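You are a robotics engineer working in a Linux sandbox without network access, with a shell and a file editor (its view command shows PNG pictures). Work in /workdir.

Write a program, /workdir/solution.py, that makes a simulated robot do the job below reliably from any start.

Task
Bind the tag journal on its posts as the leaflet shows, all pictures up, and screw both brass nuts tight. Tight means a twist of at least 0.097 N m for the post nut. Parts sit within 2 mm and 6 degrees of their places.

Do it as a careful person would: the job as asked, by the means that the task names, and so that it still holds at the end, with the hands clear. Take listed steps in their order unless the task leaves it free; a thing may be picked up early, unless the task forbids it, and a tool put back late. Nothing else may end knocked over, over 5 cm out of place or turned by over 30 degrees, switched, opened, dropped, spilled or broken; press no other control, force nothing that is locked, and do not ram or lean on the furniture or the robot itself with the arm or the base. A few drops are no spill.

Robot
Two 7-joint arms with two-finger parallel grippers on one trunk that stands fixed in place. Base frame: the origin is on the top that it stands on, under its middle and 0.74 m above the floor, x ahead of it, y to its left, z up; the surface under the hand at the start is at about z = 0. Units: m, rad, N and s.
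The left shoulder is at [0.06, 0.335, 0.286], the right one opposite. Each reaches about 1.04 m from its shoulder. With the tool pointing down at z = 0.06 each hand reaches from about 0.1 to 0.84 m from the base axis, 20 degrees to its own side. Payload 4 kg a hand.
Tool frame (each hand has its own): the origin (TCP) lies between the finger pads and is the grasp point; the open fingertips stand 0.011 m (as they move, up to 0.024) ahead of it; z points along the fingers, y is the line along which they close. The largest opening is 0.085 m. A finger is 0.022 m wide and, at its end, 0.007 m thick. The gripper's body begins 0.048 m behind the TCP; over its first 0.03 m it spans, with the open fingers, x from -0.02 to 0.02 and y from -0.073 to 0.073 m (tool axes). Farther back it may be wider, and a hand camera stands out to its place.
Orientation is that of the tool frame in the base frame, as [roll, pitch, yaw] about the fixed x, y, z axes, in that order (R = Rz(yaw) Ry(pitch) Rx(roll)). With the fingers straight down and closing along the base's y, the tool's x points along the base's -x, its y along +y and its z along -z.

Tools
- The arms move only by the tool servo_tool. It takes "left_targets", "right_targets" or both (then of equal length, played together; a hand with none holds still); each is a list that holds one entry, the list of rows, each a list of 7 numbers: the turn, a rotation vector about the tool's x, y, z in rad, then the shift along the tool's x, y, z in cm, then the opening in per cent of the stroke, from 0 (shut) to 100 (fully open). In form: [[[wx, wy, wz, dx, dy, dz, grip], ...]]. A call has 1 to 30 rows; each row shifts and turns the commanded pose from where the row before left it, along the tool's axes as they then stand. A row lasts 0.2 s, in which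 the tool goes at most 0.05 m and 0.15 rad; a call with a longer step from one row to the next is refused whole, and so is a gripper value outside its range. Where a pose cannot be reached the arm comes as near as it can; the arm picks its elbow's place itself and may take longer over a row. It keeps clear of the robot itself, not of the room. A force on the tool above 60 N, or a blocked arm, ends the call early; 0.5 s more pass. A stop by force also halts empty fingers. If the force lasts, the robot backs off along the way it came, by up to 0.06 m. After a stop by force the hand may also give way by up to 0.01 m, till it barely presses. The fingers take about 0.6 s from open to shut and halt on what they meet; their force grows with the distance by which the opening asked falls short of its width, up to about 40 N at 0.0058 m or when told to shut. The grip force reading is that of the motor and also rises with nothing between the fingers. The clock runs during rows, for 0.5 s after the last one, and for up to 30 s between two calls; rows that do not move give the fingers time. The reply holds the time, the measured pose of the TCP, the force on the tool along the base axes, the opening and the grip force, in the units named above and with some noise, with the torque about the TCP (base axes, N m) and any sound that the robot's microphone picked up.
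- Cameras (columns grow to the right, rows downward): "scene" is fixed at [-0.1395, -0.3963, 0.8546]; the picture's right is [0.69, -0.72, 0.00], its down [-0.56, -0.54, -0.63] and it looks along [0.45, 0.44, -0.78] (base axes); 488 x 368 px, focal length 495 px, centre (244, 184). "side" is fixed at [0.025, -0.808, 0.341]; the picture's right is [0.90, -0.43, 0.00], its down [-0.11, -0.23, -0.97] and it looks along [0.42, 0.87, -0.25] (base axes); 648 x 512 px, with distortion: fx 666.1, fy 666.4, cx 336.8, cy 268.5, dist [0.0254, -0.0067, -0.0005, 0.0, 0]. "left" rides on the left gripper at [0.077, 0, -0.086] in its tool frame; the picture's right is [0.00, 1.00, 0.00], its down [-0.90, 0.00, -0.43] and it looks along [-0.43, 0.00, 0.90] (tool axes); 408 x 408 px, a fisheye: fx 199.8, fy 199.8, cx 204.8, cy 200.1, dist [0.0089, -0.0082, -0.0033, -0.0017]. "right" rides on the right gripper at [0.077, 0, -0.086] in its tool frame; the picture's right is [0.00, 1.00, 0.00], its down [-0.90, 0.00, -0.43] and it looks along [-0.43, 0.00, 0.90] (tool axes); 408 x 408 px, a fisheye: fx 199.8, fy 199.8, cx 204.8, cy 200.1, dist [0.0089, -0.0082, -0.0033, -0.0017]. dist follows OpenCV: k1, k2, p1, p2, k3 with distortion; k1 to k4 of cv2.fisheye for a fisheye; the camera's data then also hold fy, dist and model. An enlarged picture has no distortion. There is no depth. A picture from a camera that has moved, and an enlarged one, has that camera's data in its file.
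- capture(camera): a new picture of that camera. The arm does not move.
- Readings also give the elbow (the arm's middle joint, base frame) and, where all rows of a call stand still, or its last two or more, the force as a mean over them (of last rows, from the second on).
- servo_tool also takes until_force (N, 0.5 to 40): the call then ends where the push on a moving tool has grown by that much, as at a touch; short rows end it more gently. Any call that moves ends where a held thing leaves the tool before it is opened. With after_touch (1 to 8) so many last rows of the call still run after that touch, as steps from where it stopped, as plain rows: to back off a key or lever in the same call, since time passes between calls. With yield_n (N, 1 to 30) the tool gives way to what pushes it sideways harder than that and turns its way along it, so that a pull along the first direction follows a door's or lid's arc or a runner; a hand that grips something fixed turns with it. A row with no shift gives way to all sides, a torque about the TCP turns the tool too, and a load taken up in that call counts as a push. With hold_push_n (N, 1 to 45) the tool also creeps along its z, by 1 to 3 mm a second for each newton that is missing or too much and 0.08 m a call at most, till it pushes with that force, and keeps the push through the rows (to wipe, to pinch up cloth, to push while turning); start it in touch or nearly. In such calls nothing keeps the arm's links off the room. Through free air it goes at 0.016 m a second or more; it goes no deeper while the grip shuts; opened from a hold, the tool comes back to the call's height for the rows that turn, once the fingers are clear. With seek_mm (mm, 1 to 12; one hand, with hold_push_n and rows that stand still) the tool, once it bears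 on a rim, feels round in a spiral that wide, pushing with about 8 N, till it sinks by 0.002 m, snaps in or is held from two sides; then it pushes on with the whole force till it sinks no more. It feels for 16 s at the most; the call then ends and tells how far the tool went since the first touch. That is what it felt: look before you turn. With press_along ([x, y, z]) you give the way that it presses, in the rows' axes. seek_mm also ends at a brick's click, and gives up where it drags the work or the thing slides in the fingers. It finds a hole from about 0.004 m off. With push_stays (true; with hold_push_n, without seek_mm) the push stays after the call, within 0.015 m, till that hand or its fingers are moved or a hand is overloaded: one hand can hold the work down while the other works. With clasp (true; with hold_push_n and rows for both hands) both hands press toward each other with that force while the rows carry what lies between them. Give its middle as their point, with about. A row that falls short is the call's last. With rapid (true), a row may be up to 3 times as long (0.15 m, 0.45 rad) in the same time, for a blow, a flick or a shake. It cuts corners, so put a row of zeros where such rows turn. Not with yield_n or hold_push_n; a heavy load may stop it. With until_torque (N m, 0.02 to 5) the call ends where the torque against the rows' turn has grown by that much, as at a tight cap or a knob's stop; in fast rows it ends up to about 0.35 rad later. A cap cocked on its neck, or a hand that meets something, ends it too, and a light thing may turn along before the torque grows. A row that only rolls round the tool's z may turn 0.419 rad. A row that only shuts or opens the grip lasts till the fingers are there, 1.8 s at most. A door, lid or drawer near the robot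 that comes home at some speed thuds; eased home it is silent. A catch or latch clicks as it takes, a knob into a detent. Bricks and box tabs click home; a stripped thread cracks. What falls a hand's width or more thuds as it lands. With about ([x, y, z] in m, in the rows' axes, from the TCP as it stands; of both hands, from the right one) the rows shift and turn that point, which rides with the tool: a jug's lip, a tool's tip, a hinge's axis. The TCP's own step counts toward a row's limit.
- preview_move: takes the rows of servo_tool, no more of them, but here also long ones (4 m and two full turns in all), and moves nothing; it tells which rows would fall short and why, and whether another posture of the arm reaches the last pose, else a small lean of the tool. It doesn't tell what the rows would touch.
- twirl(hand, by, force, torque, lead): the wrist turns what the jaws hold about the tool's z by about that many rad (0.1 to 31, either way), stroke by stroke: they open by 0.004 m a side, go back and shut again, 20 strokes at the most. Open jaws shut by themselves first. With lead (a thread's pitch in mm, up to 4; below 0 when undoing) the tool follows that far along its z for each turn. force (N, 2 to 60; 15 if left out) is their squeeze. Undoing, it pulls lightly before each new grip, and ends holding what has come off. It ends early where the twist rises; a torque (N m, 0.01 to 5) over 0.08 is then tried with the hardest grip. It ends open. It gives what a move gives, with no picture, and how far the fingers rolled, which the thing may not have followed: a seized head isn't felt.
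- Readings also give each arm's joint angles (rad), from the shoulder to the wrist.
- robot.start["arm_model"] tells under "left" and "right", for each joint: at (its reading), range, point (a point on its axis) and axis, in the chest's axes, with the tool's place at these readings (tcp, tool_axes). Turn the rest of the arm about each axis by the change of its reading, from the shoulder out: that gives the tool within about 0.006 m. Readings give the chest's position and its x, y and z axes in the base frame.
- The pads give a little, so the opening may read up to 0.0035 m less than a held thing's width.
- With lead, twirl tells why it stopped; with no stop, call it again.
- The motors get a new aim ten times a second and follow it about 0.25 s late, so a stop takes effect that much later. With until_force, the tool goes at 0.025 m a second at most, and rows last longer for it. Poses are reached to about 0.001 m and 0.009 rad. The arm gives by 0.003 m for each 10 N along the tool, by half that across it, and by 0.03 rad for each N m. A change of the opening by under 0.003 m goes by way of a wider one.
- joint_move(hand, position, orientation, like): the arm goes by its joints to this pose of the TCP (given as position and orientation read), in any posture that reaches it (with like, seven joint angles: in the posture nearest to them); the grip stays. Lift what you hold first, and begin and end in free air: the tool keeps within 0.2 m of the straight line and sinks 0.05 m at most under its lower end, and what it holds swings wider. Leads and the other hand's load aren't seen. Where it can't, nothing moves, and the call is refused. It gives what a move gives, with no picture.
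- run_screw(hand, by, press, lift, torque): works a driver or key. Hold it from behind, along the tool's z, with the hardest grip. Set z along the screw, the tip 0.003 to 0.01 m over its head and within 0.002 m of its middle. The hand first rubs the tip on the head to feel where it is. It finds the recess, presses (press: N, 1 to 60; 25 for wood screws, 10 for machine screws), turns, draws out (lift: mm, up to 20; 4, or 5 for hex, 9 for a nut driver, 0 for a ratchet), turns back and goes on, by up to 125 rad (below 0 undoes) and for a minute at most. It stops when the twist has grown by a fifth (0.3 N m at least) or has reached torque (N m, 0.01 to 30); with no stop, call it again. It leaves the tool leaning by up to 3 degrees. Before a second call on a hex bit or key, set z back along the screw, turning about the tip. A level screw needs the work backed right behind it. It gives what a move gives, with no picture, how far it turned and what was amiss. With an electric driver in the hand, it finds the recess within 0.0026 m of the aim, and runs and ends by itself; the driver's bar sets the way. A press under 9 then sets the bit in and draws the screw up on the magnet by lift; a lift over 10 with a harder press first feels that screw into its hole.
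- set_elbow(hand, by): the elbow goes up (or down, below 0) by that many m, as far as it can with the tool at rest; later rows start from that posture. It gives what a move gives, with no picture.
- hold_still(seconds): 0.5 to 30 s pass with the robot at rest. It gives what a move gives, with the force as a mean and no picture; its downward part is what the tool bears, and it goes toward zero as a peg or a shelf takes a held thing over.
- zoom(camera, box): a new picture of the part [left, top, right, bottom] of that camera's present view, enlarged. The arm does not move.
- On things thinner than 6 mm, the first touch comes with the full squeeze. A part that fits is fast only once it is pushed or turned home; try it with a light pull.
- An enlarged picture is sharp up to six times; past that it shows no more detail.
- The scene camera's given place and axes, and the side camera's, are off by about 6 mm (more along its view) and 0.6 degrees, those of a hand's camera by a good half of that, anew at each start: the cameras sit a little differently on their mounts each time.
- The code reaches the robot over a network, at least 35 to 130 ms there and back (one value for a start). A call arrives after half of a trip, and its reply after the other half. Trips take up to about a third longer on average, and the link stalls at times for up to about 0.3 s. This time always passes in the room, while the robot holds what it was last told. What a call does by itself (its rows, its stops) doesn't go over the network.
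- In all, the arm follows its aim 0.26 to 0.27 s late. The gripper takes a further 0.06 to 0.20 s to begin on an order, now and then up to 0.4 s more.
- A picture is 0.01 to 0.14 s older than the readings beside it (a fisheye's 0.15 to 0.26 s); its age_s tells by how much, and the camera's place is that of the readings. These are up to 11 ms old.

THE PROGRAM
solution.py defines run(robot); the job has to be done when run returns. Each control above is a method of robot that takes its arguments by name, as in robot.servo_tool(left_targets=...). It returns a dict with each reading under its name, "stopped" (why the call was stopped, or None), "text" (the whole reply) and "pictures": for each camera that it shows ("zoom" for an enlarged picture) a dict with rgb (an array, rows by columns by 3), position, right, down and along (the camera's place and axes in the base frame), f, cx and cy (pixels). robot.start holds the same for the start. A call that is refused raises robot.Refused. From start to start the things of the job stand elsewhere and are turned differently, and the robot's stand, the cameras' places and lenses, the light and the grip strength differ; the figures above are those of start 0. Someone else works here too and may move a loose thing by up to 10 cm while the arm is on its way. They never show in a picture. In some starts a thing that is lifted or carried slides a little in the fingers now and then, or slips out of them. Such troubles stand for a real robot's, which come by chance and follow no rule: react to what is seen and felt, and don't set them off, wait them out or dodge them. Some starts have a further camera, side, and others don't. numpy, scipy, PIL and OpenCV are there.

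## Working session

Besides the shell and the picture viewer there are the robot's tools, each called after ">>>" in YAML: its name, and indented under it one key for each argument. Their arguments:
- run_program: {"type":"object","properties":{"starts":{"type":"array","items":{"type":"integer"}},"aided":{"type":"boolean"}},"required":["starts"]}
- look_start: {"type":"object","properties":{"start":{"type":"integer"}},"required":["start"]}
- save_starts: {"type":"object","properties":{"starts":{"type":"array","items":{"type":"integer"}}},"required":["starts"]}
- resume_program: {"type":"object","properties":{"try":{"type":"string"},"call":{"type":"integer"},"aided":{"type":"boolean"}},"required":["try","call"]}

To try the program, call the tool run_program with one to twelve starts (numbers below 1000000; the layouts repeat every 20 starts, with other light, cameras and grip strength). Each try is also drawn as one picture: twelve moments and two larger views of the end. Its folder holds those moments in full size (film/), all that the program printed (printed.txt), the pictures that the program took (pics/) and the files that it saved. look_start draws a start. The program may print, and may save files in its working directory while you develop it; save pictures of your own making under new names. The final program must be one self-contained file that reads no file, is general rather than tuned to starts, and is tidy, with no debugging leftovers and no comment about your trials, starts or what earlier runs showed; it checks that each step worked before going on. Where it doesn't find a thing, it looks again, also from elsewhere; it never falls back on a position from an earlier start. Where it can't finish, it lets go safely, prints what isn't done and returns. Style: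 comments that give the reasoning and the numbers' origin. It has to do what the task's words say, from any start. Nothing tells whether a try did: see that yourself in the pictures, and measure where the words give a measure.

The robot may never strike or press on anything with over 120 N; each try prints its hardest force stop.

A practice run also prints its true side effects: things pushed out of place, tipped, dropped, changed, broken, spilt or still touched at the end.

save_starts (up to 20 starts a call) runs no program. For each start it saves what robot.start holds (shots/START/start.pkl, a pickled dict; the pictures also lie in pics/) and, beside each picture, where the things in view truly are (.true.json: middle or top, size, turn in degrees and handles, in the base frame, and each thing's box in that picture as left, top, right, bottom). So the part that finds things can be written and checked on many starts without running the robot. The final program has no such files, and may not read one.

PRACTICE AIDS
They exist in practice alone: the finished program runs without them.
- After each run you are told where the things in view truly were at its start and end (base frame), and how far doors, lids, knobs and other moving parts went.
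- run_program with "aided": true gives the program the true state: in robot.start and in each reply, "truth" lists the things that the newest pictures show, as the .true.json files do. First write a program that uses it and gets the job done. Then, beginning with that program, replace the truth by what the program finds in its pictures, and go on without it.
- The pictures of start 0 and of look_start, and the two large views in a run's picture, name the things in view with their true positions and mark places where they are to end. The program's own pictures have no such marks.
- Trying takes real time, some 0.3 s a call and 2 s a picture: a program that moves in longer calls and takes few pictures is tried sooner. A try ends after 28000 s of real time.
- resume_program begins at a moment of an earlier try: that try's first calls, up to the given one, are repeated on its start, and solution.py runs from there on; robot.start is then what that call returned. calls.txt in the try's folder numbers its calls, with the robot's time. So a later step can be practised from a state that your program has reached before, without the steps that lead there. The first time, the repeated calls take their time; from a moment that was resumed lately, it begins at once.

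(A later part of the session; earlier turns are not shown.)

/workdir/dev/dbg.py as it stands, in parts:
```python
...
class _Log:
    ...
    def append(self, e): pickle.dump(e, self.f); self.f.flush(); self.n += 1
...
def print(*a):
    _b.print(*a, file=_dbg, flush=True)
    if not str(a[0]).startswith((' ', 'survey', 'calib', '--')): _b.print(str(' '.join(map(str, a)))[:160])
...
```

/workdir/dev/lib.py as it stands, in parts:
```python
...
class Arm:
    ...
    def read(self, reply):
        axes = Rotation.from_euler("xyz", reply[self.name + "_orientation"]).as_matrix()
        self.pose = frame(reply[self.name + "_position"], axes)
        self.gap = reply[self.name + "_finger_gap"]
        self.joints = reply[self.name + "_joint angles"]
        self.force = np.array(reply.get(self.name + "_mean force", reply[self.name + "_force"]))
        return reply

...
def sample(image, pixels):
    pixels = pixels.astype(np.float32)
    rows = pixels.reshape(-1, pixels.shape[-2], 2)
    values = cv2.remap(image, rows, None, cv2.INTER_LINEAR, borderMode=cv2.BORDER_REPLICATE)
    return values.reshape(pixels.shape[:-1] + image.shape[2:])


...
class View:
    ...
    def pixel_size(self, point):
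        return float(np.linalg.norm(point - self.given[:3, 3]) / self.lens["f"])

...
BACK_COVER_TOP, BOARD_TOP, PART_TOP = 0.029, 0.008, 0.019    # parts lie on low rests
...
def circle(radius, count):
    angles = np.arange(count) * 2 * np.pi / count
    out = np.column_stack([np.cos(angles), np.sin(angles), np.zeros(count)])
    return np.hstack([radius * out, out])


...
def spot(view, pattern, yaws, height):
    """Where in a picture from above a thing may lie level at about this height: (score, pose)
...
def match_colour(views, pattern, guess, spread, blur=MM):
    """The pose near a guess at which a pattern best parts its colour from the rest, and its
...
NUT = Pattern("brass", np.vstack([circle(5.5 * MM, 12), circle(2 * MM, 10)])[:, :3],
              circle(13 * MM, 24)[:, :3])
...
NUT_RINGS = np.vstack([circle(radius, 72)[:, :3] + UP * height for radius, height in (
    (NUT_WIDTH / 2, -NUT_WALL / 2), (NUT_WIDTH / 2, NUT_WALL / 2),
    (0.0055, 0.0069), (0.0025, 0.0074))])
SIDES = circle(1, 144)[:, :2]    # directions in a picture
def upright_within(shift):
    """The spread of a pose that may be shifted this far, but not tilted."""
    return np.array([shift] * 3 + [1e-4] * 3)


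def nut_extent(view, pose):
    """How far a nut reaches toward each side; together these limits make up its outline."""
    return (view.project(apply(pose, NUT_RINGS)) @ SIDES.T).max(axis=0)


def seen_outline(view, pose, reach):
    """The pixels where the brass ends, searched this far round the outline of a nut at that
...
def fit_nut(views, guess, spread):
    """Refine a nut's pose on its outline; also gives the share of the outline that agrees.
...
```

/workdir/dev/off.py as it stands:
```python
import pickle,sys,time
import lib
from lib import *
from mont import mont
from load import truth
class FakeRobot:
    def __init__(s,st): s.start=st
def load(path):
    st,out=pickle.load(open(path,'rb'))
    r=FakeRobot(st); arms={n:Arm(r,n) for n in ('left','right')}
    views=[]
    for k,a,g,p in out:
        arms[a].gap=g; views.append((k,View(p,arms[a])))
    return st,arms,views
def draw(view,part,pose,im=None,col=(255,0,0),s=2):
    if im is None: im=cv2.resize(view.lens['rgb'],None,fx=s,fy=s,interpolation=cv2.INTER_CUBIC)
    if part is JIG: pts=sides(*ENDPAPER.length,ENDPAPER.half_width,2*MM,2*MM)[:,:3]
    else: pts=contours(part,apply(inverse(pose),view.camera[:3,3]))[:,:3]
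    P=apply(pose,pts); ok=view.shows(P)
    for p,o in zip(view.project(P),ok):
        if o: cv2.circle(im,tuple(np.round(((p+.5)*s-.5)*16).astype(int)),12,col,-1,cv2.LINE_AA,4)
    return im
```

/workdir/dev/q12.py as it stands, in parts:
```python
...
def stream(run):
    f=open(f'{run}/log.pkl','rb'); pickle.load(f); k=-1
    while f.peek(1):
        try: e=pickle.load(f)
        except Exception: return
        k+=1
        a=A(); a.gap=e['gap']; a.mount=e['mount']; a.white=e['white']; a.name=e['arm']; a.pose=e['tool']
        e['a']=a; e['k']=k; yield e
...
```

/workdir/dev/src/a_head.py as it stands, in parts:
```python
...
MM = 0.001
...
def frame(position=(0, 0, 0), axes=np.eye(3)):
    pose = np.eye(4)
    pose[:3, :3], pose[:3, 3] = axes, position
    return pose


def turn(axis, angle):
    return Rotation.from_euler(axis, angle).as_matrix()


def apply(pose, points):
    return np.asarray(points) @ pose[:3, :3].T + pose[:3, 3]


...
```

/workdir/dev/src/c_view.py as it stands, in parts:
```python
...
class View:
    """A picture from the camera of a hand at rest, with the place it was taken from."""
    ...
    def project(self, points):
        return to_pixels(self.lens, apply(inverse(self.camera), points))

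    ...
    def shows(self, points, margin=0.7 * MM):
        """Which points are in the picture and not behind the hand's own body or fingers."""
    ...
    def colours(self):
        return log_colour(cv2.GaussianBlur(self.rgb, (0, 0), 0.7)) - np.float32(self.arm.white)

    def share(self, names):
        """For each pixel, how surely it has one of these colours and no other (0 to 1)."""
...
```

```bash
cd /workdir/runs; uptime; for s in 133 142 135; do echo == $s; grep -n -B5 -A3 "controller broke" 039_start$s/debug.txt | cut -c1-190; grep -n -i -B3 -A2 -E "broke|refus" 039_start$s/calls.txt | cut -c1-220; done
```

```text
 14:21:52 up 20:07,  0 users,  load average: 0.00, 0.01, 0.06
== 133
163-  fit#95+1 right front  q=0.94 [297.5, 140.6, 59.3] rpy [0.0, 0.2, -91.5] | d [0.4, 0.3, -0.3] rpy [0.0, 0.2, -0.8]
164-  cleats#96 score 0.70 book at [1.0, 0.3, -0.0] rpy [0.0, 0.0, -0.6] pocket [297.2, 141.6, 28.6] rpy [-0.0, -0.0, -90.9]
165-  postnut#97 q=0.77 [315.8, 140.5, 72.8] d [0.5, -0.6, 0.5]
166-  fit#99+1 right front  q=0.92 [297.6, 140.9, 59.5] rpy [0.0, 0.2, -91.4] | d [-0.3, 0.1, -0.1] rpy [0.0, 0.2, 0.2]
167-    right [('until_force', 3)] stop=None at [315.8, 140.4, 94.4] aim-err [0.0, -0.1, -1.0] goal [315.8, 140.5, 95.4] F [0.7 1.  0.5] gap 0.0273
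168:Trouble (screw on the first nut): the controller broke the call off; the robot may have moved
169-    right [] stop=None at [315.7, 139.9, 115.3] aim-err [-0.1, -0.6, -2.7] goal [315.8, 140.5, 118.0] F [-0.06  0.09 -0.2 ] gap 0.0273
170-survey (1,) leaflet [497.6, 74.8, -0.0] rpy [-0.0, -0.0, 3.8]
171-  fit#118+1 right front  q=1.00 [296.7, 140.6, 59.3] rpy [0.0, 0.1, -91.2] | d [0.3, -0.8, -0.2] rpy [0.0, 0.1, 0.2]
== 142
177-  cleats#98 score 0.69 book at [1.4, -1.0, -0.0] rpy [0.0, 0.0, 0.3] pocket [247.8, 91.2, 29.1] rpy [-0.0, -0.0, -90.7]
178-    left [] stop=None at [221.0, 63.4, 116.7] aim-err [-1.0, -1.3, -1.3] goal [222.0, 64.7, 118.0] F [-0.08  0.02 -0.12] gap 0.0269
179-  postnut#99 q=0.73 [264.6, 90.2, 72.2] d [0.9, -0.7, -0.2]
180-  fit#101+1 left front  q=0.99 [246.3, 89.7, 59.9] rpy [0.0, 0.5, -90.5] | d [0.2, -0.4, -0.2] rpy [0.0, 0.5, -0.1]
181-    left [('until_force', 3)] stop=None at [263.8, 90.3, 94.2] aim-err [-0.8, 0.1, -0.6] goal [264.6, 90.2, 94.8] F [ 0.5 -0.2  0. ] gap 0.0269
182:Trouble (screw on the first nut): the controller broke the call off; the robot may have moved
183-    left [] stop=None at [264.5, 90.5, 115.5] aim-err [-0.1, 0.3, -2.5] goal [264.6, 90.2, 118.0] F [-0.27  0.07  0.03] gap 0.0263
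184-    right [] stop=None at [321.2, 167.3, 246.6] aim-err [1.3, -2.7, -3.4] goal [319.9, 170.0, 250.0] F [ 0.08 -0.15  0.09] gap 0.0853
185-    right [] stop=None at [320.7, 171.2, 251.9] aim-err [0.8, 1.2, 1.9] goal [319.9, 170.0, 250.0] F [ 0.02 -0.2   0.31] gap 0.0853
== 135
161-  fit#94+1 right front  q=0.95 [296.0, 141.4, 59.3] rpy [0.0, 0.3, -90.7] | d [-1.4, -0.4, -0.3] rpy [0.0, 0.3, -0.4]
162-  cleats#95 score 0.71 book at [0.2, -0.2, -0.0] rpy [0.0, 0.0, -0.2] pocket [296.2, 141.6, 28.6] rpy [-0.0, -0.0, -90.5]
163-  postnut#96 q=0.84 [313.6, 140.8, 71.6] d [0.1, -1.1, -0.2]
164-  fit#98+1 right front  q=0.92 [295.7, 141.6, 59.5] rpy [0.0, 0.2, -90.5] | d [-0.2, -0.3, -0.1] rpy [0.0, 0.2, 0.2]
165-    right [('until_force', 3)] stop=None at [313.8, 140.7, 93.3] aim-err [0.2, -0.1, -0.9] goal [313.6, 140.8, 94.2] F [-0.7  1.4  0.6] gap 0.0268
166:Trouble (screw on the first nut): the controller broke the call off; the robot may have moved
167-    left [] stop=None at [372.3, 570.5, 250.1] aim-err [2.3, 0.5, 0.1] goal [370.0, 570.0, 250.0] F [-0.34  0.18  0.  ] gap 0.0848
168-survey (1,) leaflet [496.3, 26.5, -0.0] rpy [0.0, 0.0, -2.0]
169-  fit#117+1 right front  q=1.00 [295.4, 140.4, 59.2] rpy [0.0, 0.5, -90.3] | d [1.1, -0.3, -0.3] rpy [0.0, 0.5, 0.2]
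--
171-  fit#120+1 right front  q=1.00 [295.1, 140.3, 59.3] rpy [0.0, 0.4, -90.2] | d [0.1, -0.3, -0.3] rpy [0.0, 0.4, 0.1]
172-  cleats#121 score 0.72 book at [1.2, -0.5, -0.0] rpy [-0.0, -0.0, -0.1] pocket [295.7, 141.5, 28.6] rpy [0.0, 0.0, -90.2]
173-  postnut#122 q=0.80 [313.2, 140.6, 70.8] d [0.1, -1.3, -0.4]
174-  fit#124+1 right front  q=0.94 [295.3, 141.1, 59.5] rpy [0.0, 0.2, -90.0] | d [-0.8, 0.1, -0.1] rpy [0.0, 0.2, 0.2]
175-    right [('until_force', 3)] stop=None at [313.9, 140.2, 92.9] aim-err [0.7, -0.4, -0.5] goal [313.2, 140.6, 93.4] F [0.4 0.7 0.2] gap 0.0265
176:Trouble (screw on the first nut): the controller broke the call off; the robot may have moved
177-survey (2,) leaflet [496.3, 26.5, -0.0] rpy [0.0, 0.0, -2.0]
178-  fit#143+1 right front  q=1.00 [294.8, 139.8, 59.4] rpy [0.0, 0.5, -90.2] | d [1.3, -0.4, -0.2] rpy [0.0, 0.5, -0.2]
179-  postnut#144 q=0.85 [313.2, 140.2, 68.7] d [-0.7, -1.4, -0.9]
```

```bash
cd /workdir/runs; ls 039_start133; for s in 133 142 135 154; do echo == $s; grep -n -B2 -A1 -E "twirl" 039_start$s/calls.txt | cut -c1-200 | head -14; done; echo; grep -n -B1 -A1 twirl 038_start125/calls.txt | cut -c1-200 | head -8; cat 039_start133/printed.txt
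```

```text
calls.txt
debug.txt
film
film.png
log.pkl
pics
printed.txt
solution.py
== 133
378-378 965.0 s servo_tool
379-379 967.0 s servo_tool
380:380 1029.2 s twirl
381-381 1035.9 s servo_tool
--
387-387 1047.0 s servo_tool
388-388 1048.8 s servo_tool
389:389 1077.5 s twirl
390:390 1089.3 s twirl
391-391 1094.8 s servo_tool
--
428-428 1183.2 s servo_tool
429-429 1185.2 s servo_tool
430:430 1248.2 s twirl
== 142
382-382 975.9 s servo_tool
383-383 977.8 s servo_tool
384:384 1039.8 s twirl
385-385 1046.5 s servo_tool
--
391-391 1057.5 s servo_tool
392-392 1059.6 s servo_tool
393:393 1088.0 s twirl
394:394 1099.9 s twirl
395-395 1105.3 s servo_tool
--
432-432 1194.9 s servo_tool
433-433 1196.7 s servo_tool
434:434 1258.7 s twirl
== 135
428-428 1090.9 s servo_tool
429-429 1092.8 s servo_tool
430:430 1135.2 s twirl
431:431 1146.4 s twirl
432-432 1152.0 s servo_tool
--
492-492 1309.8 s servo_tool
493-493 1311.6 s servo_tool
494:494 1374.9 s twirl
495-495 1381.5 s servo_tool
--
502-502 1395.0 s servo_tool
503-503 1397.0 s servo_tool
504:504 1460.5 s twirl
== 154
577-577 1412.5 s servo_tool
578-578 1414.3 s servo_tool
579:579 1456.0 s twirl
580:580 1467.1 s twirl
581-581 1472.2 s servo_tool

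329-329 778.1 s servo_tool
330:330 841.2 s twirl
331-331 847.8 s servo_tool
--
340-340 864.4 s servo_tool
341:341 927.6 s twirl
342-342 934.2 s servo_tool
--
Trouble (screw on the first nut): the controller broke the call off; the robot may have moved
The journal is bound and both nuts are tight.
```

```bash
cd /workdir/runs; for r in 039_start133 039_start135 038_start125; do echo $r; ls -l --time-style=+%T $r/pics | awk '{print $6, $7}' | grep png | sort | awk '{split($1,a,":"); t=a[1]*3600+a[2]*60+a[3]; if (p && t-p>60) print "gap",t-p,"before",$0; p=t; l=$0; if(!f)f=$0} END{print f, l}'; done
```

```text
039_start133
00:00:00 000_left.png 00:00:00 531_zoom.png
039_start135
00:00:00 000_left.png 00:00:00 597_zoom.png
038_start125
00:00:00 000_left.png 00:00:00 489_zoom.png
```

```bash
cd /workdir/runs; grep -nE "^Trouble|nut#|work place|picked|SOUND|gap asked" 039_start154/debug.txt | awk '/second nut/{f=1} f' | grep -vE "None( \[|$)|\(\[31[0-9]\.[0-9], 2[34]" | cut -c1-170 | head -60; echo; grep -n -B12 -A22 "stuck above" 039_start144/debug.txt | cut -c1-170
```

```text
287:Trouble (screw on the second nut): no loose nut was found within reach
291:  postnut#254 q=0.28 [281.8, 242.8, 72.0] d [1.4, 1.0, 5.3]
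294:  nut#256 left guess [331.2, -74.1, 19.0] -> ([329.7, -72.8, 18.0], 1, [0.9, -0.4, -0.0]) [0.3, 0.68, 0.57, 0.51, 0.65, 0.53, 0.49, 0.43, 0.71] [1, 1]
295:  work place left (0, np.float64(0.0), np.float64(-0.62), np.float64(0.62)) (array([ 0.35  , -0.11  ,  0.0074]), np.float64(-1.570796326794897)) 1.8
299:    gap asked 0.0000 got 0.0 F [ 0.15 -0.51  6.26] at [331.1, -75.7, 46.2] aim-err [1.4, -2.9, 5.6]
301:    gap asked 0.0268 got 0.0268 F [-0.04  0.33  0.24] at [331.0, -75.6, 46.4] aim-err [1.3, -2.8, 5.8]
302:Trouble (screw on the second nut): the fingers missed
307:  postnut#277 q=0.26 [278.3, 239.1, 59.5] d [-2.2, -3.0, -7.3]
308:  nut#279 left guess [328.8, -85.9, 19.0] -> ([327.1, -82.6, 15.6], 1, [-0.9, 0.5, 0.0]) [0.27, 0.55, 0.5, 0.43, 0.77, 0.75, 0.52, 0.52, 0.66] [0, 0]
309:  work place left (0, np.float64(0.0), np.float64(-0.62), np.float64(0.62)) (array([0.5   , 0.49  , 0.0074]), np.float64(0.5235987755982978)) 1.9
312:    gap asked 0.0000 got 0.014 F [ 0.07 -0.04  0.13] at [327.1, -81.8, 39.6] aim-err [-0.0, 0.8, 1.4]
313:    picked t=1861.3 cost 0.02 [327.1, -82.6, 38.2] rpy [180.0, 0.0, -29.7] grip force 41.8
315:Trouble (screw on the second nut): the left arm stopped: stopped in row 3 (left hand): the held thing left the tool; the commanded pose is now the measured one
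322:  postnut#300 q=0.26 [278.4, 239.8, 59.4] d [-2.0, -2.1, -7.5]
338:Trouble (screw on the second nut): no loose nut was found within reach
345:  postnut#345 q=0.31 [278.1, 238.8, 59.2] d [-2.4, -3.2, -7.5]
367:Trouble (screw on the second nut): no loose nut was found within reach
374:  postnut#396 q=0.27 [281.4, 241.9, 70.9] d [0.9, 0.2, 3.8]
394:Trouble (screw on the second nut): no loose nut was found within reach
402:  postnut#441 q=0.28 [281.0, 239.3, 63.1] d [0.4, -2.8, -4.0]
419:Trouble (screw on the second nut): no loose nut was found within reach
428:  postnut#488 q=0.24 [280.5, 240.3, 65.9] d [-0.0, -1.6, -1.3]
444:  nut#506 right guess [269.9, 225.3, 34.0] -> ([284.4, 259.0, 25.3], 1, [-1.0, -0.0, -0.0]) [0.29, 0.61, 0.33, 0.52, 0.46, 0.69, 0.27, 0.47, 0.61] [0, 0]
445:Trouble (screw on the second nut): a nut lies out of reach

278-    twirl 1.0 0.135 -> True [278.5, 43.9, 88.3] |fingers rolled: 0.017|strokes: 2|stopped: the twist at the wrist rose to the torque asked for
279-  postnut#151 q=0.66 [278.3, 43.1, 67.9] d [0.2, -0.0, -3.1]
280-  fit#153+1 left front  q=0.95 [296.8, 43.4, 59.2] rpy [0.0, 0.2, -90.3] | d [-0.1, -0.0, -0.1] rpy [0.0, 0.2, 0.5]
281-  fit#154+1 left front  q=0.95 [297.0, 43.7, 59.2] rpy [0.0, -0.1, -90.4] | d [-0.3, 0.2, -0.1] rpy [0.0, -0.1, -0.1]
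282-  cleats#155 score 0.71 book at [0.7, -0.3, -0.0] rpy [-0.0, -0.0, 0.5] pocket [297.4, 44.4, 28.3] rpy [0.0, 0.0, -90.9]
283-  postnut#156 q=0.77 [315.8, 42.2, 69.7] d [0.0, -0.2, -1.6]
284-  fit#158+1 left front  q=0.97 [297.1, 43.4, 59.3] rpy [0.0, 0.2, -90.4] | d [0.3, 0.1, -0.1] rpy [0.0, 0.2, 0.0]
285-    left [('until_force', 3)] stop=None at [315.9, 41.7, 91.4] aim-err [0.1, -0.5, -0.9] goal [315.8, 42.2, 92.3] F [-0.6  0.  -0.2] gap 0.0274
286-    twirl 31 0.11 -> True [315.9, 41.4, 91.6] |fingers rolled: 0.035|strokes: 2|stopped: the twist at the wrist rose to the torque asked for
287-    twirl 1.0 0.135 -> True [316.1, 41.2, 91.4] |fingers rolled: 0.017|strokes: 2|stopped: the twist at the wrist rose to the torque asked for
288-  postnut#159 q=0.78 [316.8, 41.8, 70.4] d [0.3, -0.5, -0.8]
289-  fit#161+1 left front  q=0.96 [297.8, 43.6, 59.2] rpy [0.0, 0.2, -91.0] | d [-0.2, 0.7, -0.1] rpy [0.0, 0.2, -0.6]
290:Trouble (tighten the first nut again): a nut is stuck above the stack
291-    right [] stop=None at [416.2, 170.1, 251.9] aim-err [1.1, 0.1, 1.9] goal [415.1, 170.0, 250.0] F [-0.02 -0.34 -0.02] gap 0.0852
292-survey (1,) leaflet [503.6, 72.6, -0.0] rpy [-0.0, 0.0, 2.5]
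293-  fit#180+1 right front  q=0.96 [297.7, 43.6, 59.8] rpy [0.0, -0.1, -90.8] | d [0.0, -0.1, -0.0] rpy [0.0, -0.1, 0.1]
294-  cleats#181 score 0.70 book at [0.6, -0.0, -0.0] rpy [-0.0, -0.0, 0.3] pocket [297.7, 44.2, 28.8] rpy [0.0, 0.0, -91.1]
295-  postnut#182 q=0.86 [315.2, 43.5, 67.4] d [-0.6, -2.6, -3.1]
296-  fit#184+1 right front  q=0.90 [297.4, 44.1, 59.8] rpy [0.0, -0.1, -90.7] | d [-0.5, -0.3, 0.0] rpy [0.0, -0.1, 0.1]
297-    right [('until_force', 3)] stop=None at [316.4, 43.9, 90.5] aim-err [1.2, 0.4, 0.5] goal [315.2, 43.5, 90.0] F [0.8 0.  0.9] gap 0.0263
298-    twirl 31 0.11 -> True [316.3, 44.2, 91.1] |fingers rolled: 0.035|strokes: 2|stopped: the twist at the wrist rose to the torque asked for
299-    twirl 1.0 0.135 -> True [316.8, 44.0, 91.3] |fingers rolled: 0.035|strokes: 2|stopped: the twist at the wrist rose to the torque asked for
300-  postnut#185 q=0.86 [315.7, 43.1, 68.0] d [-0.3, -2.5, -2.8]
301-  fit#187+1 right front  q=0.92 [297.6, 43.5, 59.8] rpy [0.0, -0.1, -90.8] | d [0.7, 0.2, 0.0] rpy [0.0, -0.1, -0.1]
302-    right [] stop=None at [378.2, -479.2, 338.8] aim-err [-1.8, 0.8, -1.2] goal [380.0, -480.0, 340.0] F [-0.26  0.04  0.13] gap 0.027
303-The journal is bound and both nuts are tight.
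304-  diff left [-0.65  0.57  0.66] [0.16 0.15 0.17] [0.47 0.34 0.46]
305-  diff right [ 0.22 -0.43 -0.75] [0.17 0.16 0.17] [0.37 0.35 0.38]
306-  peak MB 206 cpu 88
```

```bash
cd /workdir/runs; sed -n '316,345p' 039_start154/debug.txt | grep -E "nut#|survey|Trouble" | cut -c1-130; grep -E "nut#[0-9]+ (left|right) guess \[(3[89]|4[0-6])[0-9]" 039_start154/debug.txt | cut -c1-200; cd ../dev; cat > q14.py <<'EOF'
from q12 import *
T=np.array([.419,.448,.015]); ims=[]
for e in stream('../runs/039_start154'):
    if e['k']<280 or e['kind']!='tile': continue
    v=View(e['lens'],e['a'])
    if not v.shows(T[None])[0]: continue
    s=spot(v,NUT,[0.],PART_TOP); near=[(round(q,2),(p[:3,3]*1e3).round().tolist()) for q,p in s if np.linalg.norm(p[:2,3]-T[:2])<.03]
    print(e['k'],near,[round(q,2) for q,p in s])
    u,w=v.project(T).astype(int); c=cv2.getRectSubPix(v.lens['rgb'],(80,80),(float(u),float(w))); sh=cv2.getRectSubPix(v.share('brass').astype(np.float32),(80,80),(float(u),float(w)))
    ims.append(cv2.resize(np.vstack([c,np.dstack([sh*255]*3).astype(np.uint8)]),None,fx=2.5,fy=2.5,interpolation=cv2.INTER_CUBIC))
cv2.imwrite('v1.png',np.hstack(ims[:8])[...,::-1])
EOF
timeout 200 python3 q14.py
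```

```text
survey (3,) leaflet [492.1, 179.9, -0.0] rpy [0.0, -0.0, -3.1]
  postnut#300 q=0.26 [278.4, 239.8, 59.4] d [-2.0, -2.1, -7.5]
  nut#302 left guess [418.7, 452.5, 19.0] -> None [0.29, 0.43, 0.43, 0.66, 0.26, 0.51, 0.47, 0.45, 0.56, 0.29, 0.45, 0.39, 0.67, 0
  nut#304 left guess [377.8, -50.1, 19.0] -> None [] None
  nut#306 right guess [309.2, 255.0, 34.0] -> ([315.7, 240.3, 68.7], 0, [-0.0, -0.0, 1.0]) [0.3, 0.45, 0.28, 0.41, 0.28, 0.36, 0.2
  nut#308 right guess [287.2, 255.0, 34.0] -> None [0.3, 0.44, 0.24, 0.28, 0.25, 0.51, 0.28, 0.3, 0.24] None
  nut#310 right guess [331.8, 231.9, 34.0] -> ([315.8, 240.0, 69.6], 0, [0.0, 0.0, 1.0]) [0.31, 0.33, 0.25, 0.34, 0.22, 0.34, 0.19
  nut#312 right guess [303.2, 233.0, 34.0] -> ([315.7, 239.9, 68.8], 0, [0.0, 0.0, 1.0]) [0.83] [0, 0]
  nut#314 right guess [329.8, 153.9, 34.0] -> None [0.3, 0.36, 0.27, 0.27, 0.28, 0.34, 0.27, 0.5, 0.31, 0.29, 0.38, 0.25, 0.25, 0.
  nut#316 right guess [263.8, 253.9, 34.0] -> None [0.34, 0.46, 0.26, 0.3, 0.25, 0.38, 0.28, 0.33, 0.3, 0.3, 0.38, 0.32, 0.4, 0.21
  nut#318 right guess [305.2, 263.0, 73.4] -> None [0.23, 0.43, 0.32, 0.29, 0.24, 0.32, 0.29, 0.26, 0.24] None
  nut#320 left guess [341.2, 247.0, 73.4] -> None [0.67, 0.51, 0.4, 0.34, 0.56, 0.54, 0.48, 0.4, 0.59, 0.64, 0.59, 0.36, 0.43, 0.6
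  nut#322 right guess [339.8, 149.9, 73.4] -> None [0.19, 0.3, 0.26, 0.47, 0.29, 0.33, 0.26, 0.5, 0.22] None
  nut#324 right guess [315.8, 131.9, 73.4] -> None [] None
Trouble (screw on the second nut): no loose nut was found within reach
survey (4,) leaflet [492.1, 179.9, -0.0] rpy [0.0, -0.0, -3.1]
  postnut#345 q=0.31 [278.1, 238.8, 59.2] d [-2.4, -3.2, -7.5]
  nut#213 right guess [407.7, -45.3, 19.0] -> None [] None
  nut#302 left guess [418.7, 452.5, 19.0] -> None [0.29, 0.43, 0.43, 0.66, 0.26, 0.51, 0.47, 0.45, 0.56, 0.29, 0.45, 0.39, 0.67, 0.27, 0.47, 0.45, 0.51, 0.58] None
  nut#347 left guess [419.1, 451.5, 19.0] -> None [0.29, 0.48, 0.29, 0.65, 0.55, 0.59, 0.5, 0.4, 0.42, 0.36, 0.46, 0.39, 0.56, 0.58, 0.49, 0.48, 0.45, 0.32] None
  nut#351 right guess [408.4, -46.8, 19.0] -> None [] None
  nut#353 left guess [407.1, 395.5, 19.0] -> None [] None
  nut#398 left guess [418.9, 450.4, 19.0] -> None [0.4, 0.53, 0.56, 0.54, 0.5, 0.59, 0.31, 0.54, 0.5, 0.33, 0.5, 0.46, 0.56, 0.25, 0.6, 0.45, 0.53, 0.29] None
  nut#443 left guess [419.3, 451.4, 19.0] -> None [0.33, 0.56, 0.51, 0.62, 0.57, 0.6, 0.47, 0.45, 0.45, 0.3, 0.54, 0.36, 0.64, 0.56, 0.47, 0.56, 0.46, 0.42] None
  nut#445 left guess [387.7, -47.0, 19.0] -> None [] None
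  nut#447 right guess [411.7, -47.0, 19.0] -> None [] None
  nut#490 left guess [419.5, 451.8, 19.0] -> None [0.33, 0.59, 0.24, 0.55, 0.36, 0.59, 0.28, 0.46, 0.41, 0.29, 0.46, 0.56, 0.55, 0.48, 0.53, 0.54, 0.54, 0.28] None
  nut#494 left guess [407.5, 395.8, 19.0] -> None [] None
282 [(0.84, [419.0, 453.0, 19.0])] [0.84]
285 [(0.7, [417.0, 445.0, 19.0])] [0.79, 0.7, 0.63, 0.62, 0.57, 0.44, 0.29]
339 [(0.87, [419.0, 451.0, 19.0])] [0.87, 0.29, 0.29, 0.26]
342 [(0.66, [416.0, 447.0, 19.0])] [0.66, 0.53, 0.45, 0.28]
390 [(0.78, [419.0, 450.0, 19.0])] [0.78, 0.47]
393 [(0.76, [417.0, 442.0, 19.0])] [0.83, 0.76, 0.64, 0.64, 0.6, 0.36, 0.31]
435 [(0.9, [419.0, 451.0, 19.0])] [0.9]
438 [(0.76, [418.0, 444.0, 19.0])] [0.76, 0.69, 0.63, 0.52, 0.4, 0.32, 0.31]
482 [(0.94, [420.0, 452.0, 19.0])] [0.94, 0.28]
485 [(0.84, [418.0, 445.0, 19.0])] [0.84, 0.56, 0.47, 0.33, 0.3]
```

View /workdir/dev/v1.png

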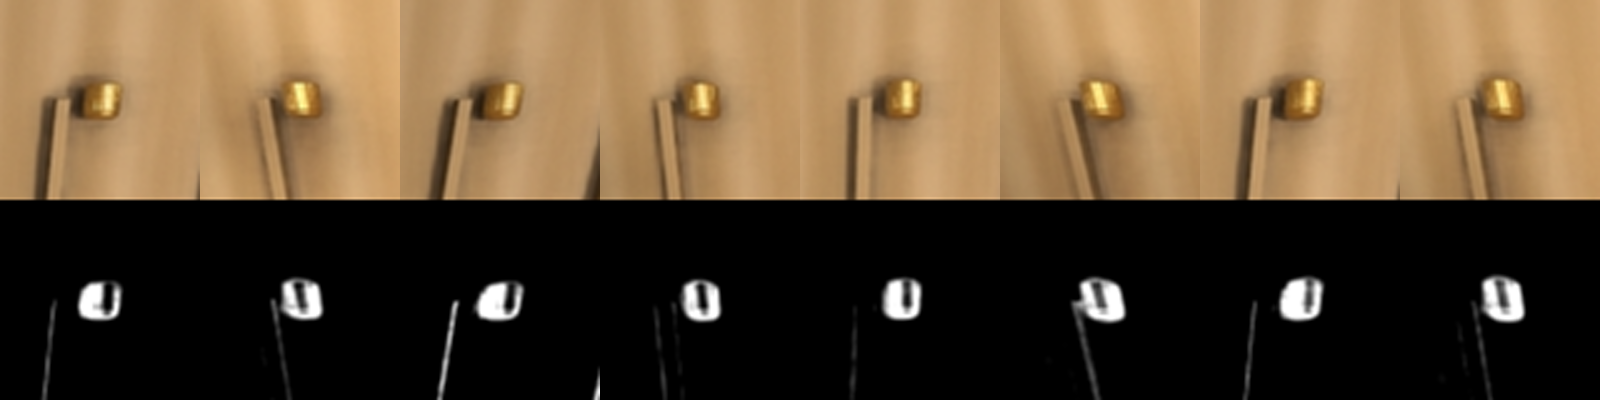

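```bash
cd /workdir/dev; cat > q15.py <<'EOF'
from q12 import *
import pickle
def sets(run,ks):
    S={}
    for e in stream(run):
        for k in ks:
            if e['k'] in (k,k+1): S.setdefault(k,[]).append(e)
    return S
if __name__=='__main__':
  S=sets('../runs/039_start154',[256,279,302,347,398,443,490,320,506]); pickle.dump({k:[{a:b for a,b in e.items() if a!='a'} for e in v] for k,v in S.items()},open('n154.pkl','wb'))
  ims=[]
  for k in (256,302,347,398):
    V=[View(e['lens'],e['a']) for e in S[k]]; g=S[k][0]['guess']
    rough,score=match_colour(V,NUT,frame(g),upright_within(8*MM)); best=None
    for h in np.arange(0,2*np.pi,np.pi/4):
        f=fit_nut(V,frame(rough[:3,3],turn('z',h)@turn('y',np.pi/2)),[5*MM]*3+[.3,1e-4,1e-4])
        if best is None or f[1]>best[1]: best=f
    print(k,round(score,2),rough[:3,3].round(4),best[0][:3,3].round(4),best[0][:3,2].round(2),best[1])
    col=[]
    for v in V:
        s=2.5; c=v.project(best[0][:3,3]); o=c-75
        b=v.colours()[...,1]; bi=np.dstack([np.clip((b+1.2)*200,0,255)]*3).astype(np.uint8)
        for src in (v.lens['rgb'],bi)[:1+(v is V[1])]:
            im=cv2.resize(cv2.getRectSubPix(src,(151,151),tuple(map(float,c))),None,fx=s,fy=s,interpolation=cv2.INTER_CUBIC)
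            for p in v.project(apply(best[0],NUT_RINGS[::4])): cv2.circle(im,tuple(np.round((p-o+.5)*s).astype(int)),1,(0,255,255),-1)
            for p in seen_outline(v,best[0],1.2*MM): cv2.circle(im,tuple(np.round((p-o+.5)*s).astype(int)),2,(255,0,0),-1)
            col.append(im)
    ims.append(np.vstack(col))
  cv2.imwrite('v1.png',np.hstack(ims)[...,::-1])
EOF
timeout 200 python3 q15.py
```

```text
256 0.93 [ 0.3286 -0.0723  0.0164] [ 0.3297 -0.0728  0.018 ] [ 0.9  -0.44 -0.  ] 0.7083333333333334
302 0.89 [0.4204 0.4497 0.0155] [0.4206 0.4482 0.0166] [-0.01  1.    0.  ] 0.65625
347 0.89 [0.4204 0.4497 0.0155] [0.4205 0.4483 0.0163] [-0.01  1.    0.  ] 0.6458333333333334
398 0.89 [0.42   0.4496 0.0149] [0.4188 0.4479 0.0123] [-1.  0.  0.] 0.59375
```

View /workdir/dev/v1.png

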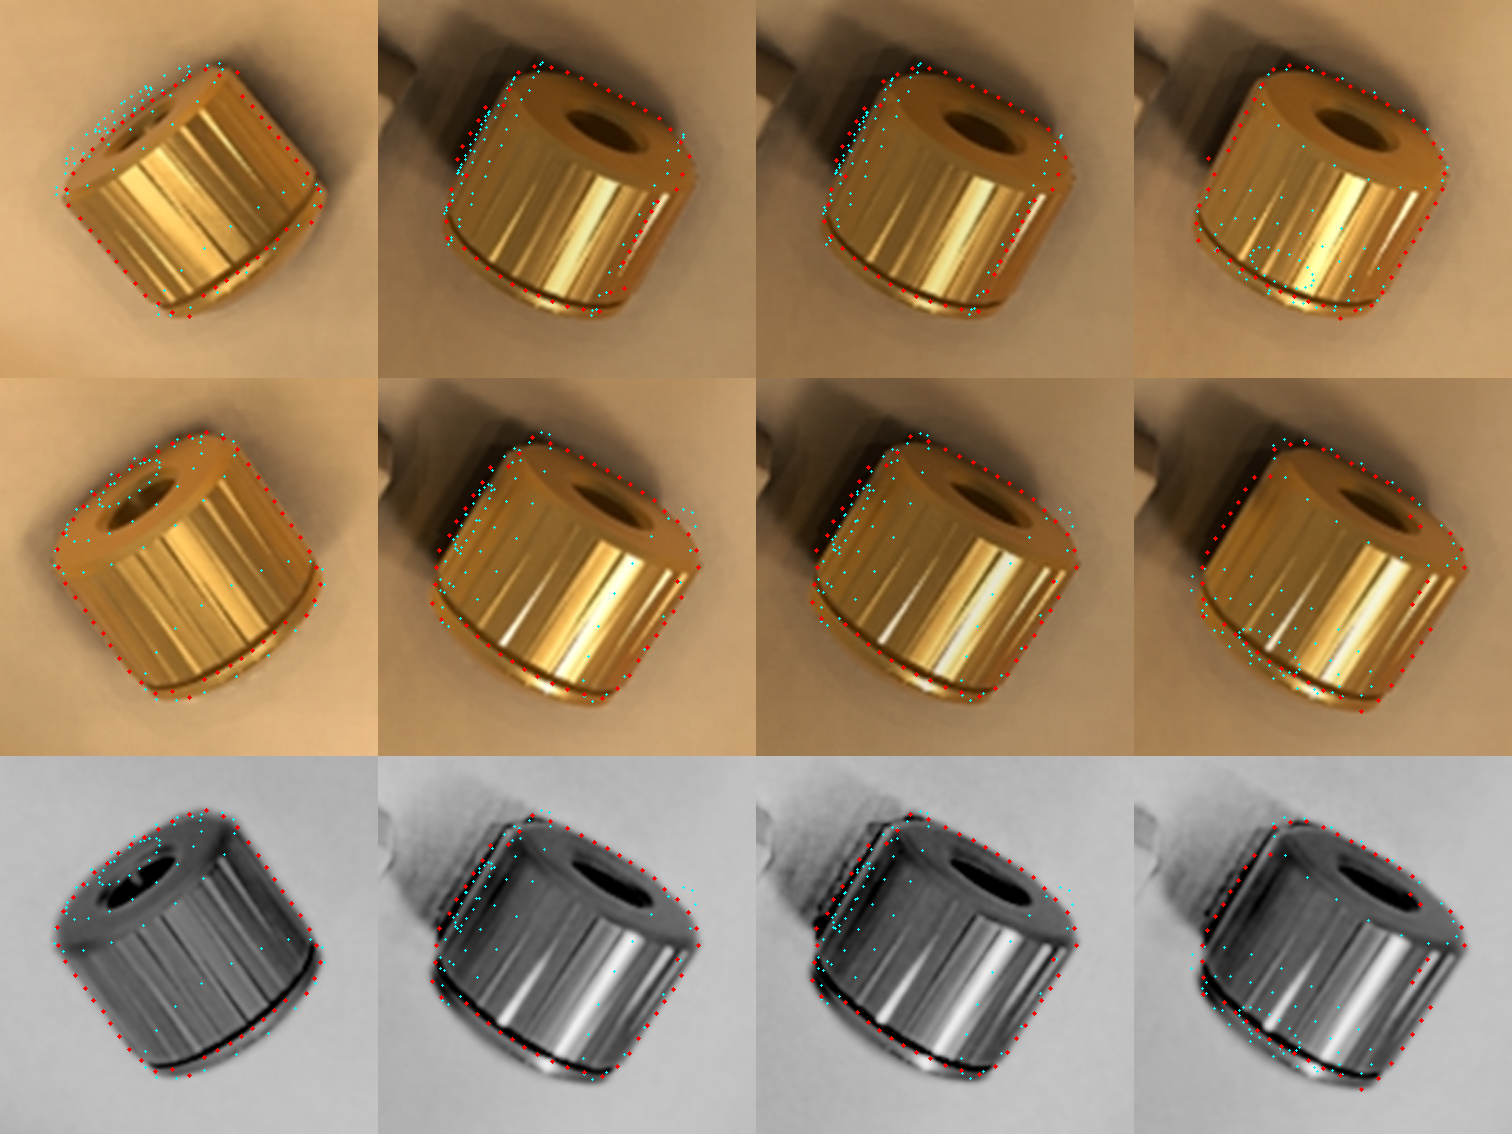

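```bash
cd /workdir/dev; cat > q16.py <<'EOF'
from q12 import *
import lib,re
MODE=[0,0]
def seen_outline(view, pose, reach):
    rays, centre, rings = SIDES[::3], view.project(pose[:3, 3]), apply(pose, NUT_RINGS)
    limits = (nut_extent(view, pose) - SIDES @ centre) / np.maximum(rays @ SIDES.T, 1e-6)
    outline = centre + limits.min(axis=1, keepdims=True) * rays
    span = reach / view.pixel_size(pose[:3, 3])
    steps = np.arange(-span - 6, span + 6, 0.25)
    if not hasattr(view,'cc'): view.cc=view.colours()
    blue = sample(view.cc, outline[:, None] + steps[:, None] * rays[:, None])[..., 1]
    if MODE[0]: blue=np.maximum(blue,MODE[0])
    if MODE[1]: blue=np.minimum.accumulate(blue[:,::-1],axis=1)[:,::-1]
    rise = gaussian_filter1d(blue, 5, order=1) * (abs(steps) <= span)
    nearest = np.linalg.norm(outline[:, None] - view.project(rings), axis=2).argmin(axis=1)
    return (outline + steps[rise.argmax(axis=1), None] * rays)[view.shows(rings[nearest])]
lib.seen_outline=seen_outline
def loc(views,guess):
    rough, score = match_colour(views, NUT, frame(guess), upright_within(8*MM))
    if score<.42: return None
    out=[]
    for m in MODES:
        MODE[:]=m
        pose, q = fit_nut(views, rough, upright_within(5 * MM)); n=0; q0=q
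        for heading in np.arange(0, 2 * np.pi, np.pi / 4) if q < 0.8 else []:
            fit = fit_nut(views, frame(rough[:3, 3], turn("z", heading) @ turn("y", np.pi / 2)), [5 * MM] * 3 + [0.3, 1e-4, 1e-4])
            if fit[1] > q: (pose, q), n = fit, 1
        out.append((n,q,pose))
    return score,out
MODES=[(0,0),(-.7,0),(-.7,1),(0,1)]
if __name__=='__main__':
  R=[]
  for run in sorted(glob.glob('../runs/03[89]_start*'))[int(sys.argv[1])::2]:
    ks={int(m[1]):('-> None' not in m[0]) for m in re.finditer(r'  nut#(\d+) .*',open(run+'/debug.txt').read())}; prev=None; nf=0
    for e in stream(run):
        if e['k']-1 in ks:
            k=e['k']-1; g=e['guess']; high=g[2]>.03
            if high:
                nf+=1
                if nf>5 and k not in (320,506): prev=e; continue
            r=loc([View(x['lens'],x['a']) for x in (prev,e)],g)
            if r: R.append((run[8:],k,high,ks[k],*r))
        prev=e
    pickle.dump(R,open(f'q16_{sys.argv[1]}.pkl','wb'))
EOF
export OMP_NUM_THREADS=1 OPENBLAS_NUM_THREADS=1; (timeout 280 python3 q16.py 0 & timeout 280 python3 q16.py 1; wait); cat > q16r.py <<'EOF'
import pickle,numpy as np
R=pickle.load(open('q16_0.pkl','rb'))+pickle.load(open('q16_1.pkl','rb'))
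up=[r for r in R if r[5][0][0]==0 and r[5][0][1]>.68]
print(len(R),len(up))
for i in range(4): print(i,'upright q pct',np.percentile([r[5][i][1] for r in up],[0,5,50]).round(2),'as side',sum(r[5][i][0] for r in up),'shift',np.percentile([np.linalg.norm((r[5][i][2]-r[5][0][2])[:3,3])*1e3 for r in up],[50,90,100]).round(2))
for r in R:
    if not (r[5][0][0]==0 and r[5][0][1]>.68) or any(x[0] for x in r[5]): print(r[0][2:],r[1],'H' if r[2] else ' ',f'{r[4]:.2f}',' | '.join(f"{n} {q:.2f} {np.degrees(np.arctan2(p[1,2],p[0,2]))*n:4.0f} z{p[2,3]*1e3:4.1f}" for n,q,p in r[5]))
EOF
python3 q16r.py
```

```text
99 68
0 upright q pct [0.8  0.84 0.91] as side 0 shift [0. 0. 0.]
1 upright q pct [0.8  0.84 0.9 ] as side 0 shift [0.03 0.13 0.2 ]
2 upright q pct [0.77 0.84 0.91] as side 0 shift [0.03 0.14 0.24]
3 upright q pct [0.78 0.85 0.9 ] as side 0 shift [0.01 0.04 0.13]
8_start129 111   0.97 1 0.93    3 z 7.3 | 1 0.93    3 z 7.3 | 1 0.94    3 z 7.4 | 1 0.93    3 z 7.3
8_start122 126 H 0.56 1 0.53   89 z39.9 | 1 0.50   89 z40.0 | 1 0.48   90 z40.1 | 1 0.44   89 z40.0
8_start122 128 H 0.58 1 0.38  178 z35.2 | 1 0.42    0 z32.7 | 0 0.31   -0 z32.5 | 1 0.31   95 z33.4
8_start122 130 H 0.57 1 0.35 -179 z23.5 | 1 0.38  -95 z31.6 | 1 0.46    2 z28.8 | 1 0.44  179 z29.8
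8_start122 132 H 0.56 1 0.46    1 z30.1 | 1 0.44    0 z28.3 | 1 0.44  179 z29.5 | 1 0.44   -2 z40.6
8_start122 320 H 0.56 1 0.45    1 z24.1 | 1 0.41    1 z20.4 | 1 0.42  180 z30.0 | 1 0.43   -1 z29.1
8_start124 150   0.96 1 0.66  -83 z 6.6 | 1 0.69  -78 z 7.1 | 1 0.61  -80 z 7.1 | 1 0.62  -83 z 6.6
8_start124 173 H 0.58 1 0.39    1 z32.9 | 1 0.42  -92 z37.2 | 1 0.32   89 z37.8 | 1 0.33  -94 z37.6
8_start124 175 H 0.55 1 0.66   -2 z37.0 | 1 0.68   -1 z37.3 | 1 0.50  178 z38.8 | 1 0.53   -2 z37.6
8_start124 177 H 0.55 1 0.43   -0 z26.4 | 1 0.45  -96 z28.8 | 1 0.45   -2 z36.9 | 1 0.49  178 z37.1
8_start124 179 H 0.56 1 0.54   -3 z41.0 | 1 0.49   -3 z41.0 | 1 0.46   -3 z41.0 | 1 0.47   -3 z41.0
8_start124 181 H 0.57 1 0.39   86 z23.6 | 1 0.40   85 z23.3 | 1 0.33    2 z31.7 | 1 0.46  177 z30.4
8_start124 200   0.96 1 0.73  -78 z 6.8 | 1 0.71  -78 z 6.8 | 1 0.71  -78 z 6.9 | 1 0.64  -80 z 6.8
8_start128 158 H 0.57 1 0.39  171 z28.0 | 1 0.45 -180 z29.4 | 1 0.40  179 z26.0 | 1 0.36   84 z26.9
8_start128 160 H 0.56 1 0.44  168 z39.4 | 1 0.44   88 z39.8 | 1 0.35   85 z39.6 | 1 0.36  134 z36.6
8_start128 162 H 0.57 1 0.44  -91 z34.4 | 1 0.45  -91 z34.3 | 1 0.30    7 z33.3 | 1 0.40  -90 z38.0
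8_start128 164 H 0.58 1 0.42 -179 z23.5 | 1 0.38  -92 z27.8 | 1 0.41   -1 z27.3 | 1 0.45   -1 z31.7
9_start154 144   0.91 1 0.66  155 z15.7 | 1 0.92  154 z15.1 | 1 0.92  154 z15.1 | 1 0.65  -23 z15.9
9_start154 209   0.94 1 0.65  155 z15.6 | 1 0.95  154 z14.7 | 1 0.95  154 z14.7 | 1 0.64  155 z15.5
9_start154 215 H 0.56 1 0.43  178 z25.5 | 1 0.39  180 z21.8 | 1 0.39    0 z30.4 | 1 0.41    4 z41.0
9_start154 217 H 0.56 1 0.50   -1 z29.3 | 1 0.45  180 z31.1 | 1 0.41  -96 z29.7 | 1 0.33   -1 z38.5
9_start154 221 H 0.59 1 0.45  -91 z37.5 | 1 0.35    2 z33.6 | 1 0.42   89 z37.9 | 1 0.43   88 z37.9
9_start154 223 H 0.52 1 0.36  -91 z16.9 | 1 0.43  -91 z 8.8 | 1 0.39   90 z29.8 | 1 0.34   -1 z33.8
9_start154 256   0.93 1 0.71  -26 z18.0 | 1 0.92  155 z15.3 | 1 0.92  155 z15.3 | 1 0.71  -24 z17.8
9_start154 279   0.87 1 0.77  150 z15.6 | 1 0.92  151 z15.2 | 1 0.92  151 z15.2 | 1 0.75  150 z15.6
9_start154 302   0.89 1 0.66   90 z16.6 | 1 0.81  180 z15.5 | 1 0.80  180 z15.7 | 1 0.55   -2 z15.7
9_start154 320 H 0.54 0 0.67    0 z68.2 | 1 0.49  -91 z61.3 | 1 0.51   89 z62.8 | 1 0.53  143 z71.3
9_start154 347   0.89 1 0.65   90 z16.3 | 1 0.82  179 z15.4 | 1 0.78  180 z15.5 | 1 0.58    0 z15.5
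9_start154 398   0.89 1 0.59  180 z12.3 | 1 0.68  179 z14.3 | 1 0.66  180 z14.4 | 1 0.51   88 z15.4
9_start154 443   0.89 1 0.62   90 z16.4 | 1 0.81   -1 z14.8 | 1 0.82  180 z15.2 | 1 0.66  178 z15.4
9_start154 490   0.88 1 0.59   -2 z14.7 | 1 0.79  179 z15.1 | 1 0.77  178 z15.2 | 1 0.58  178 z14.9
```

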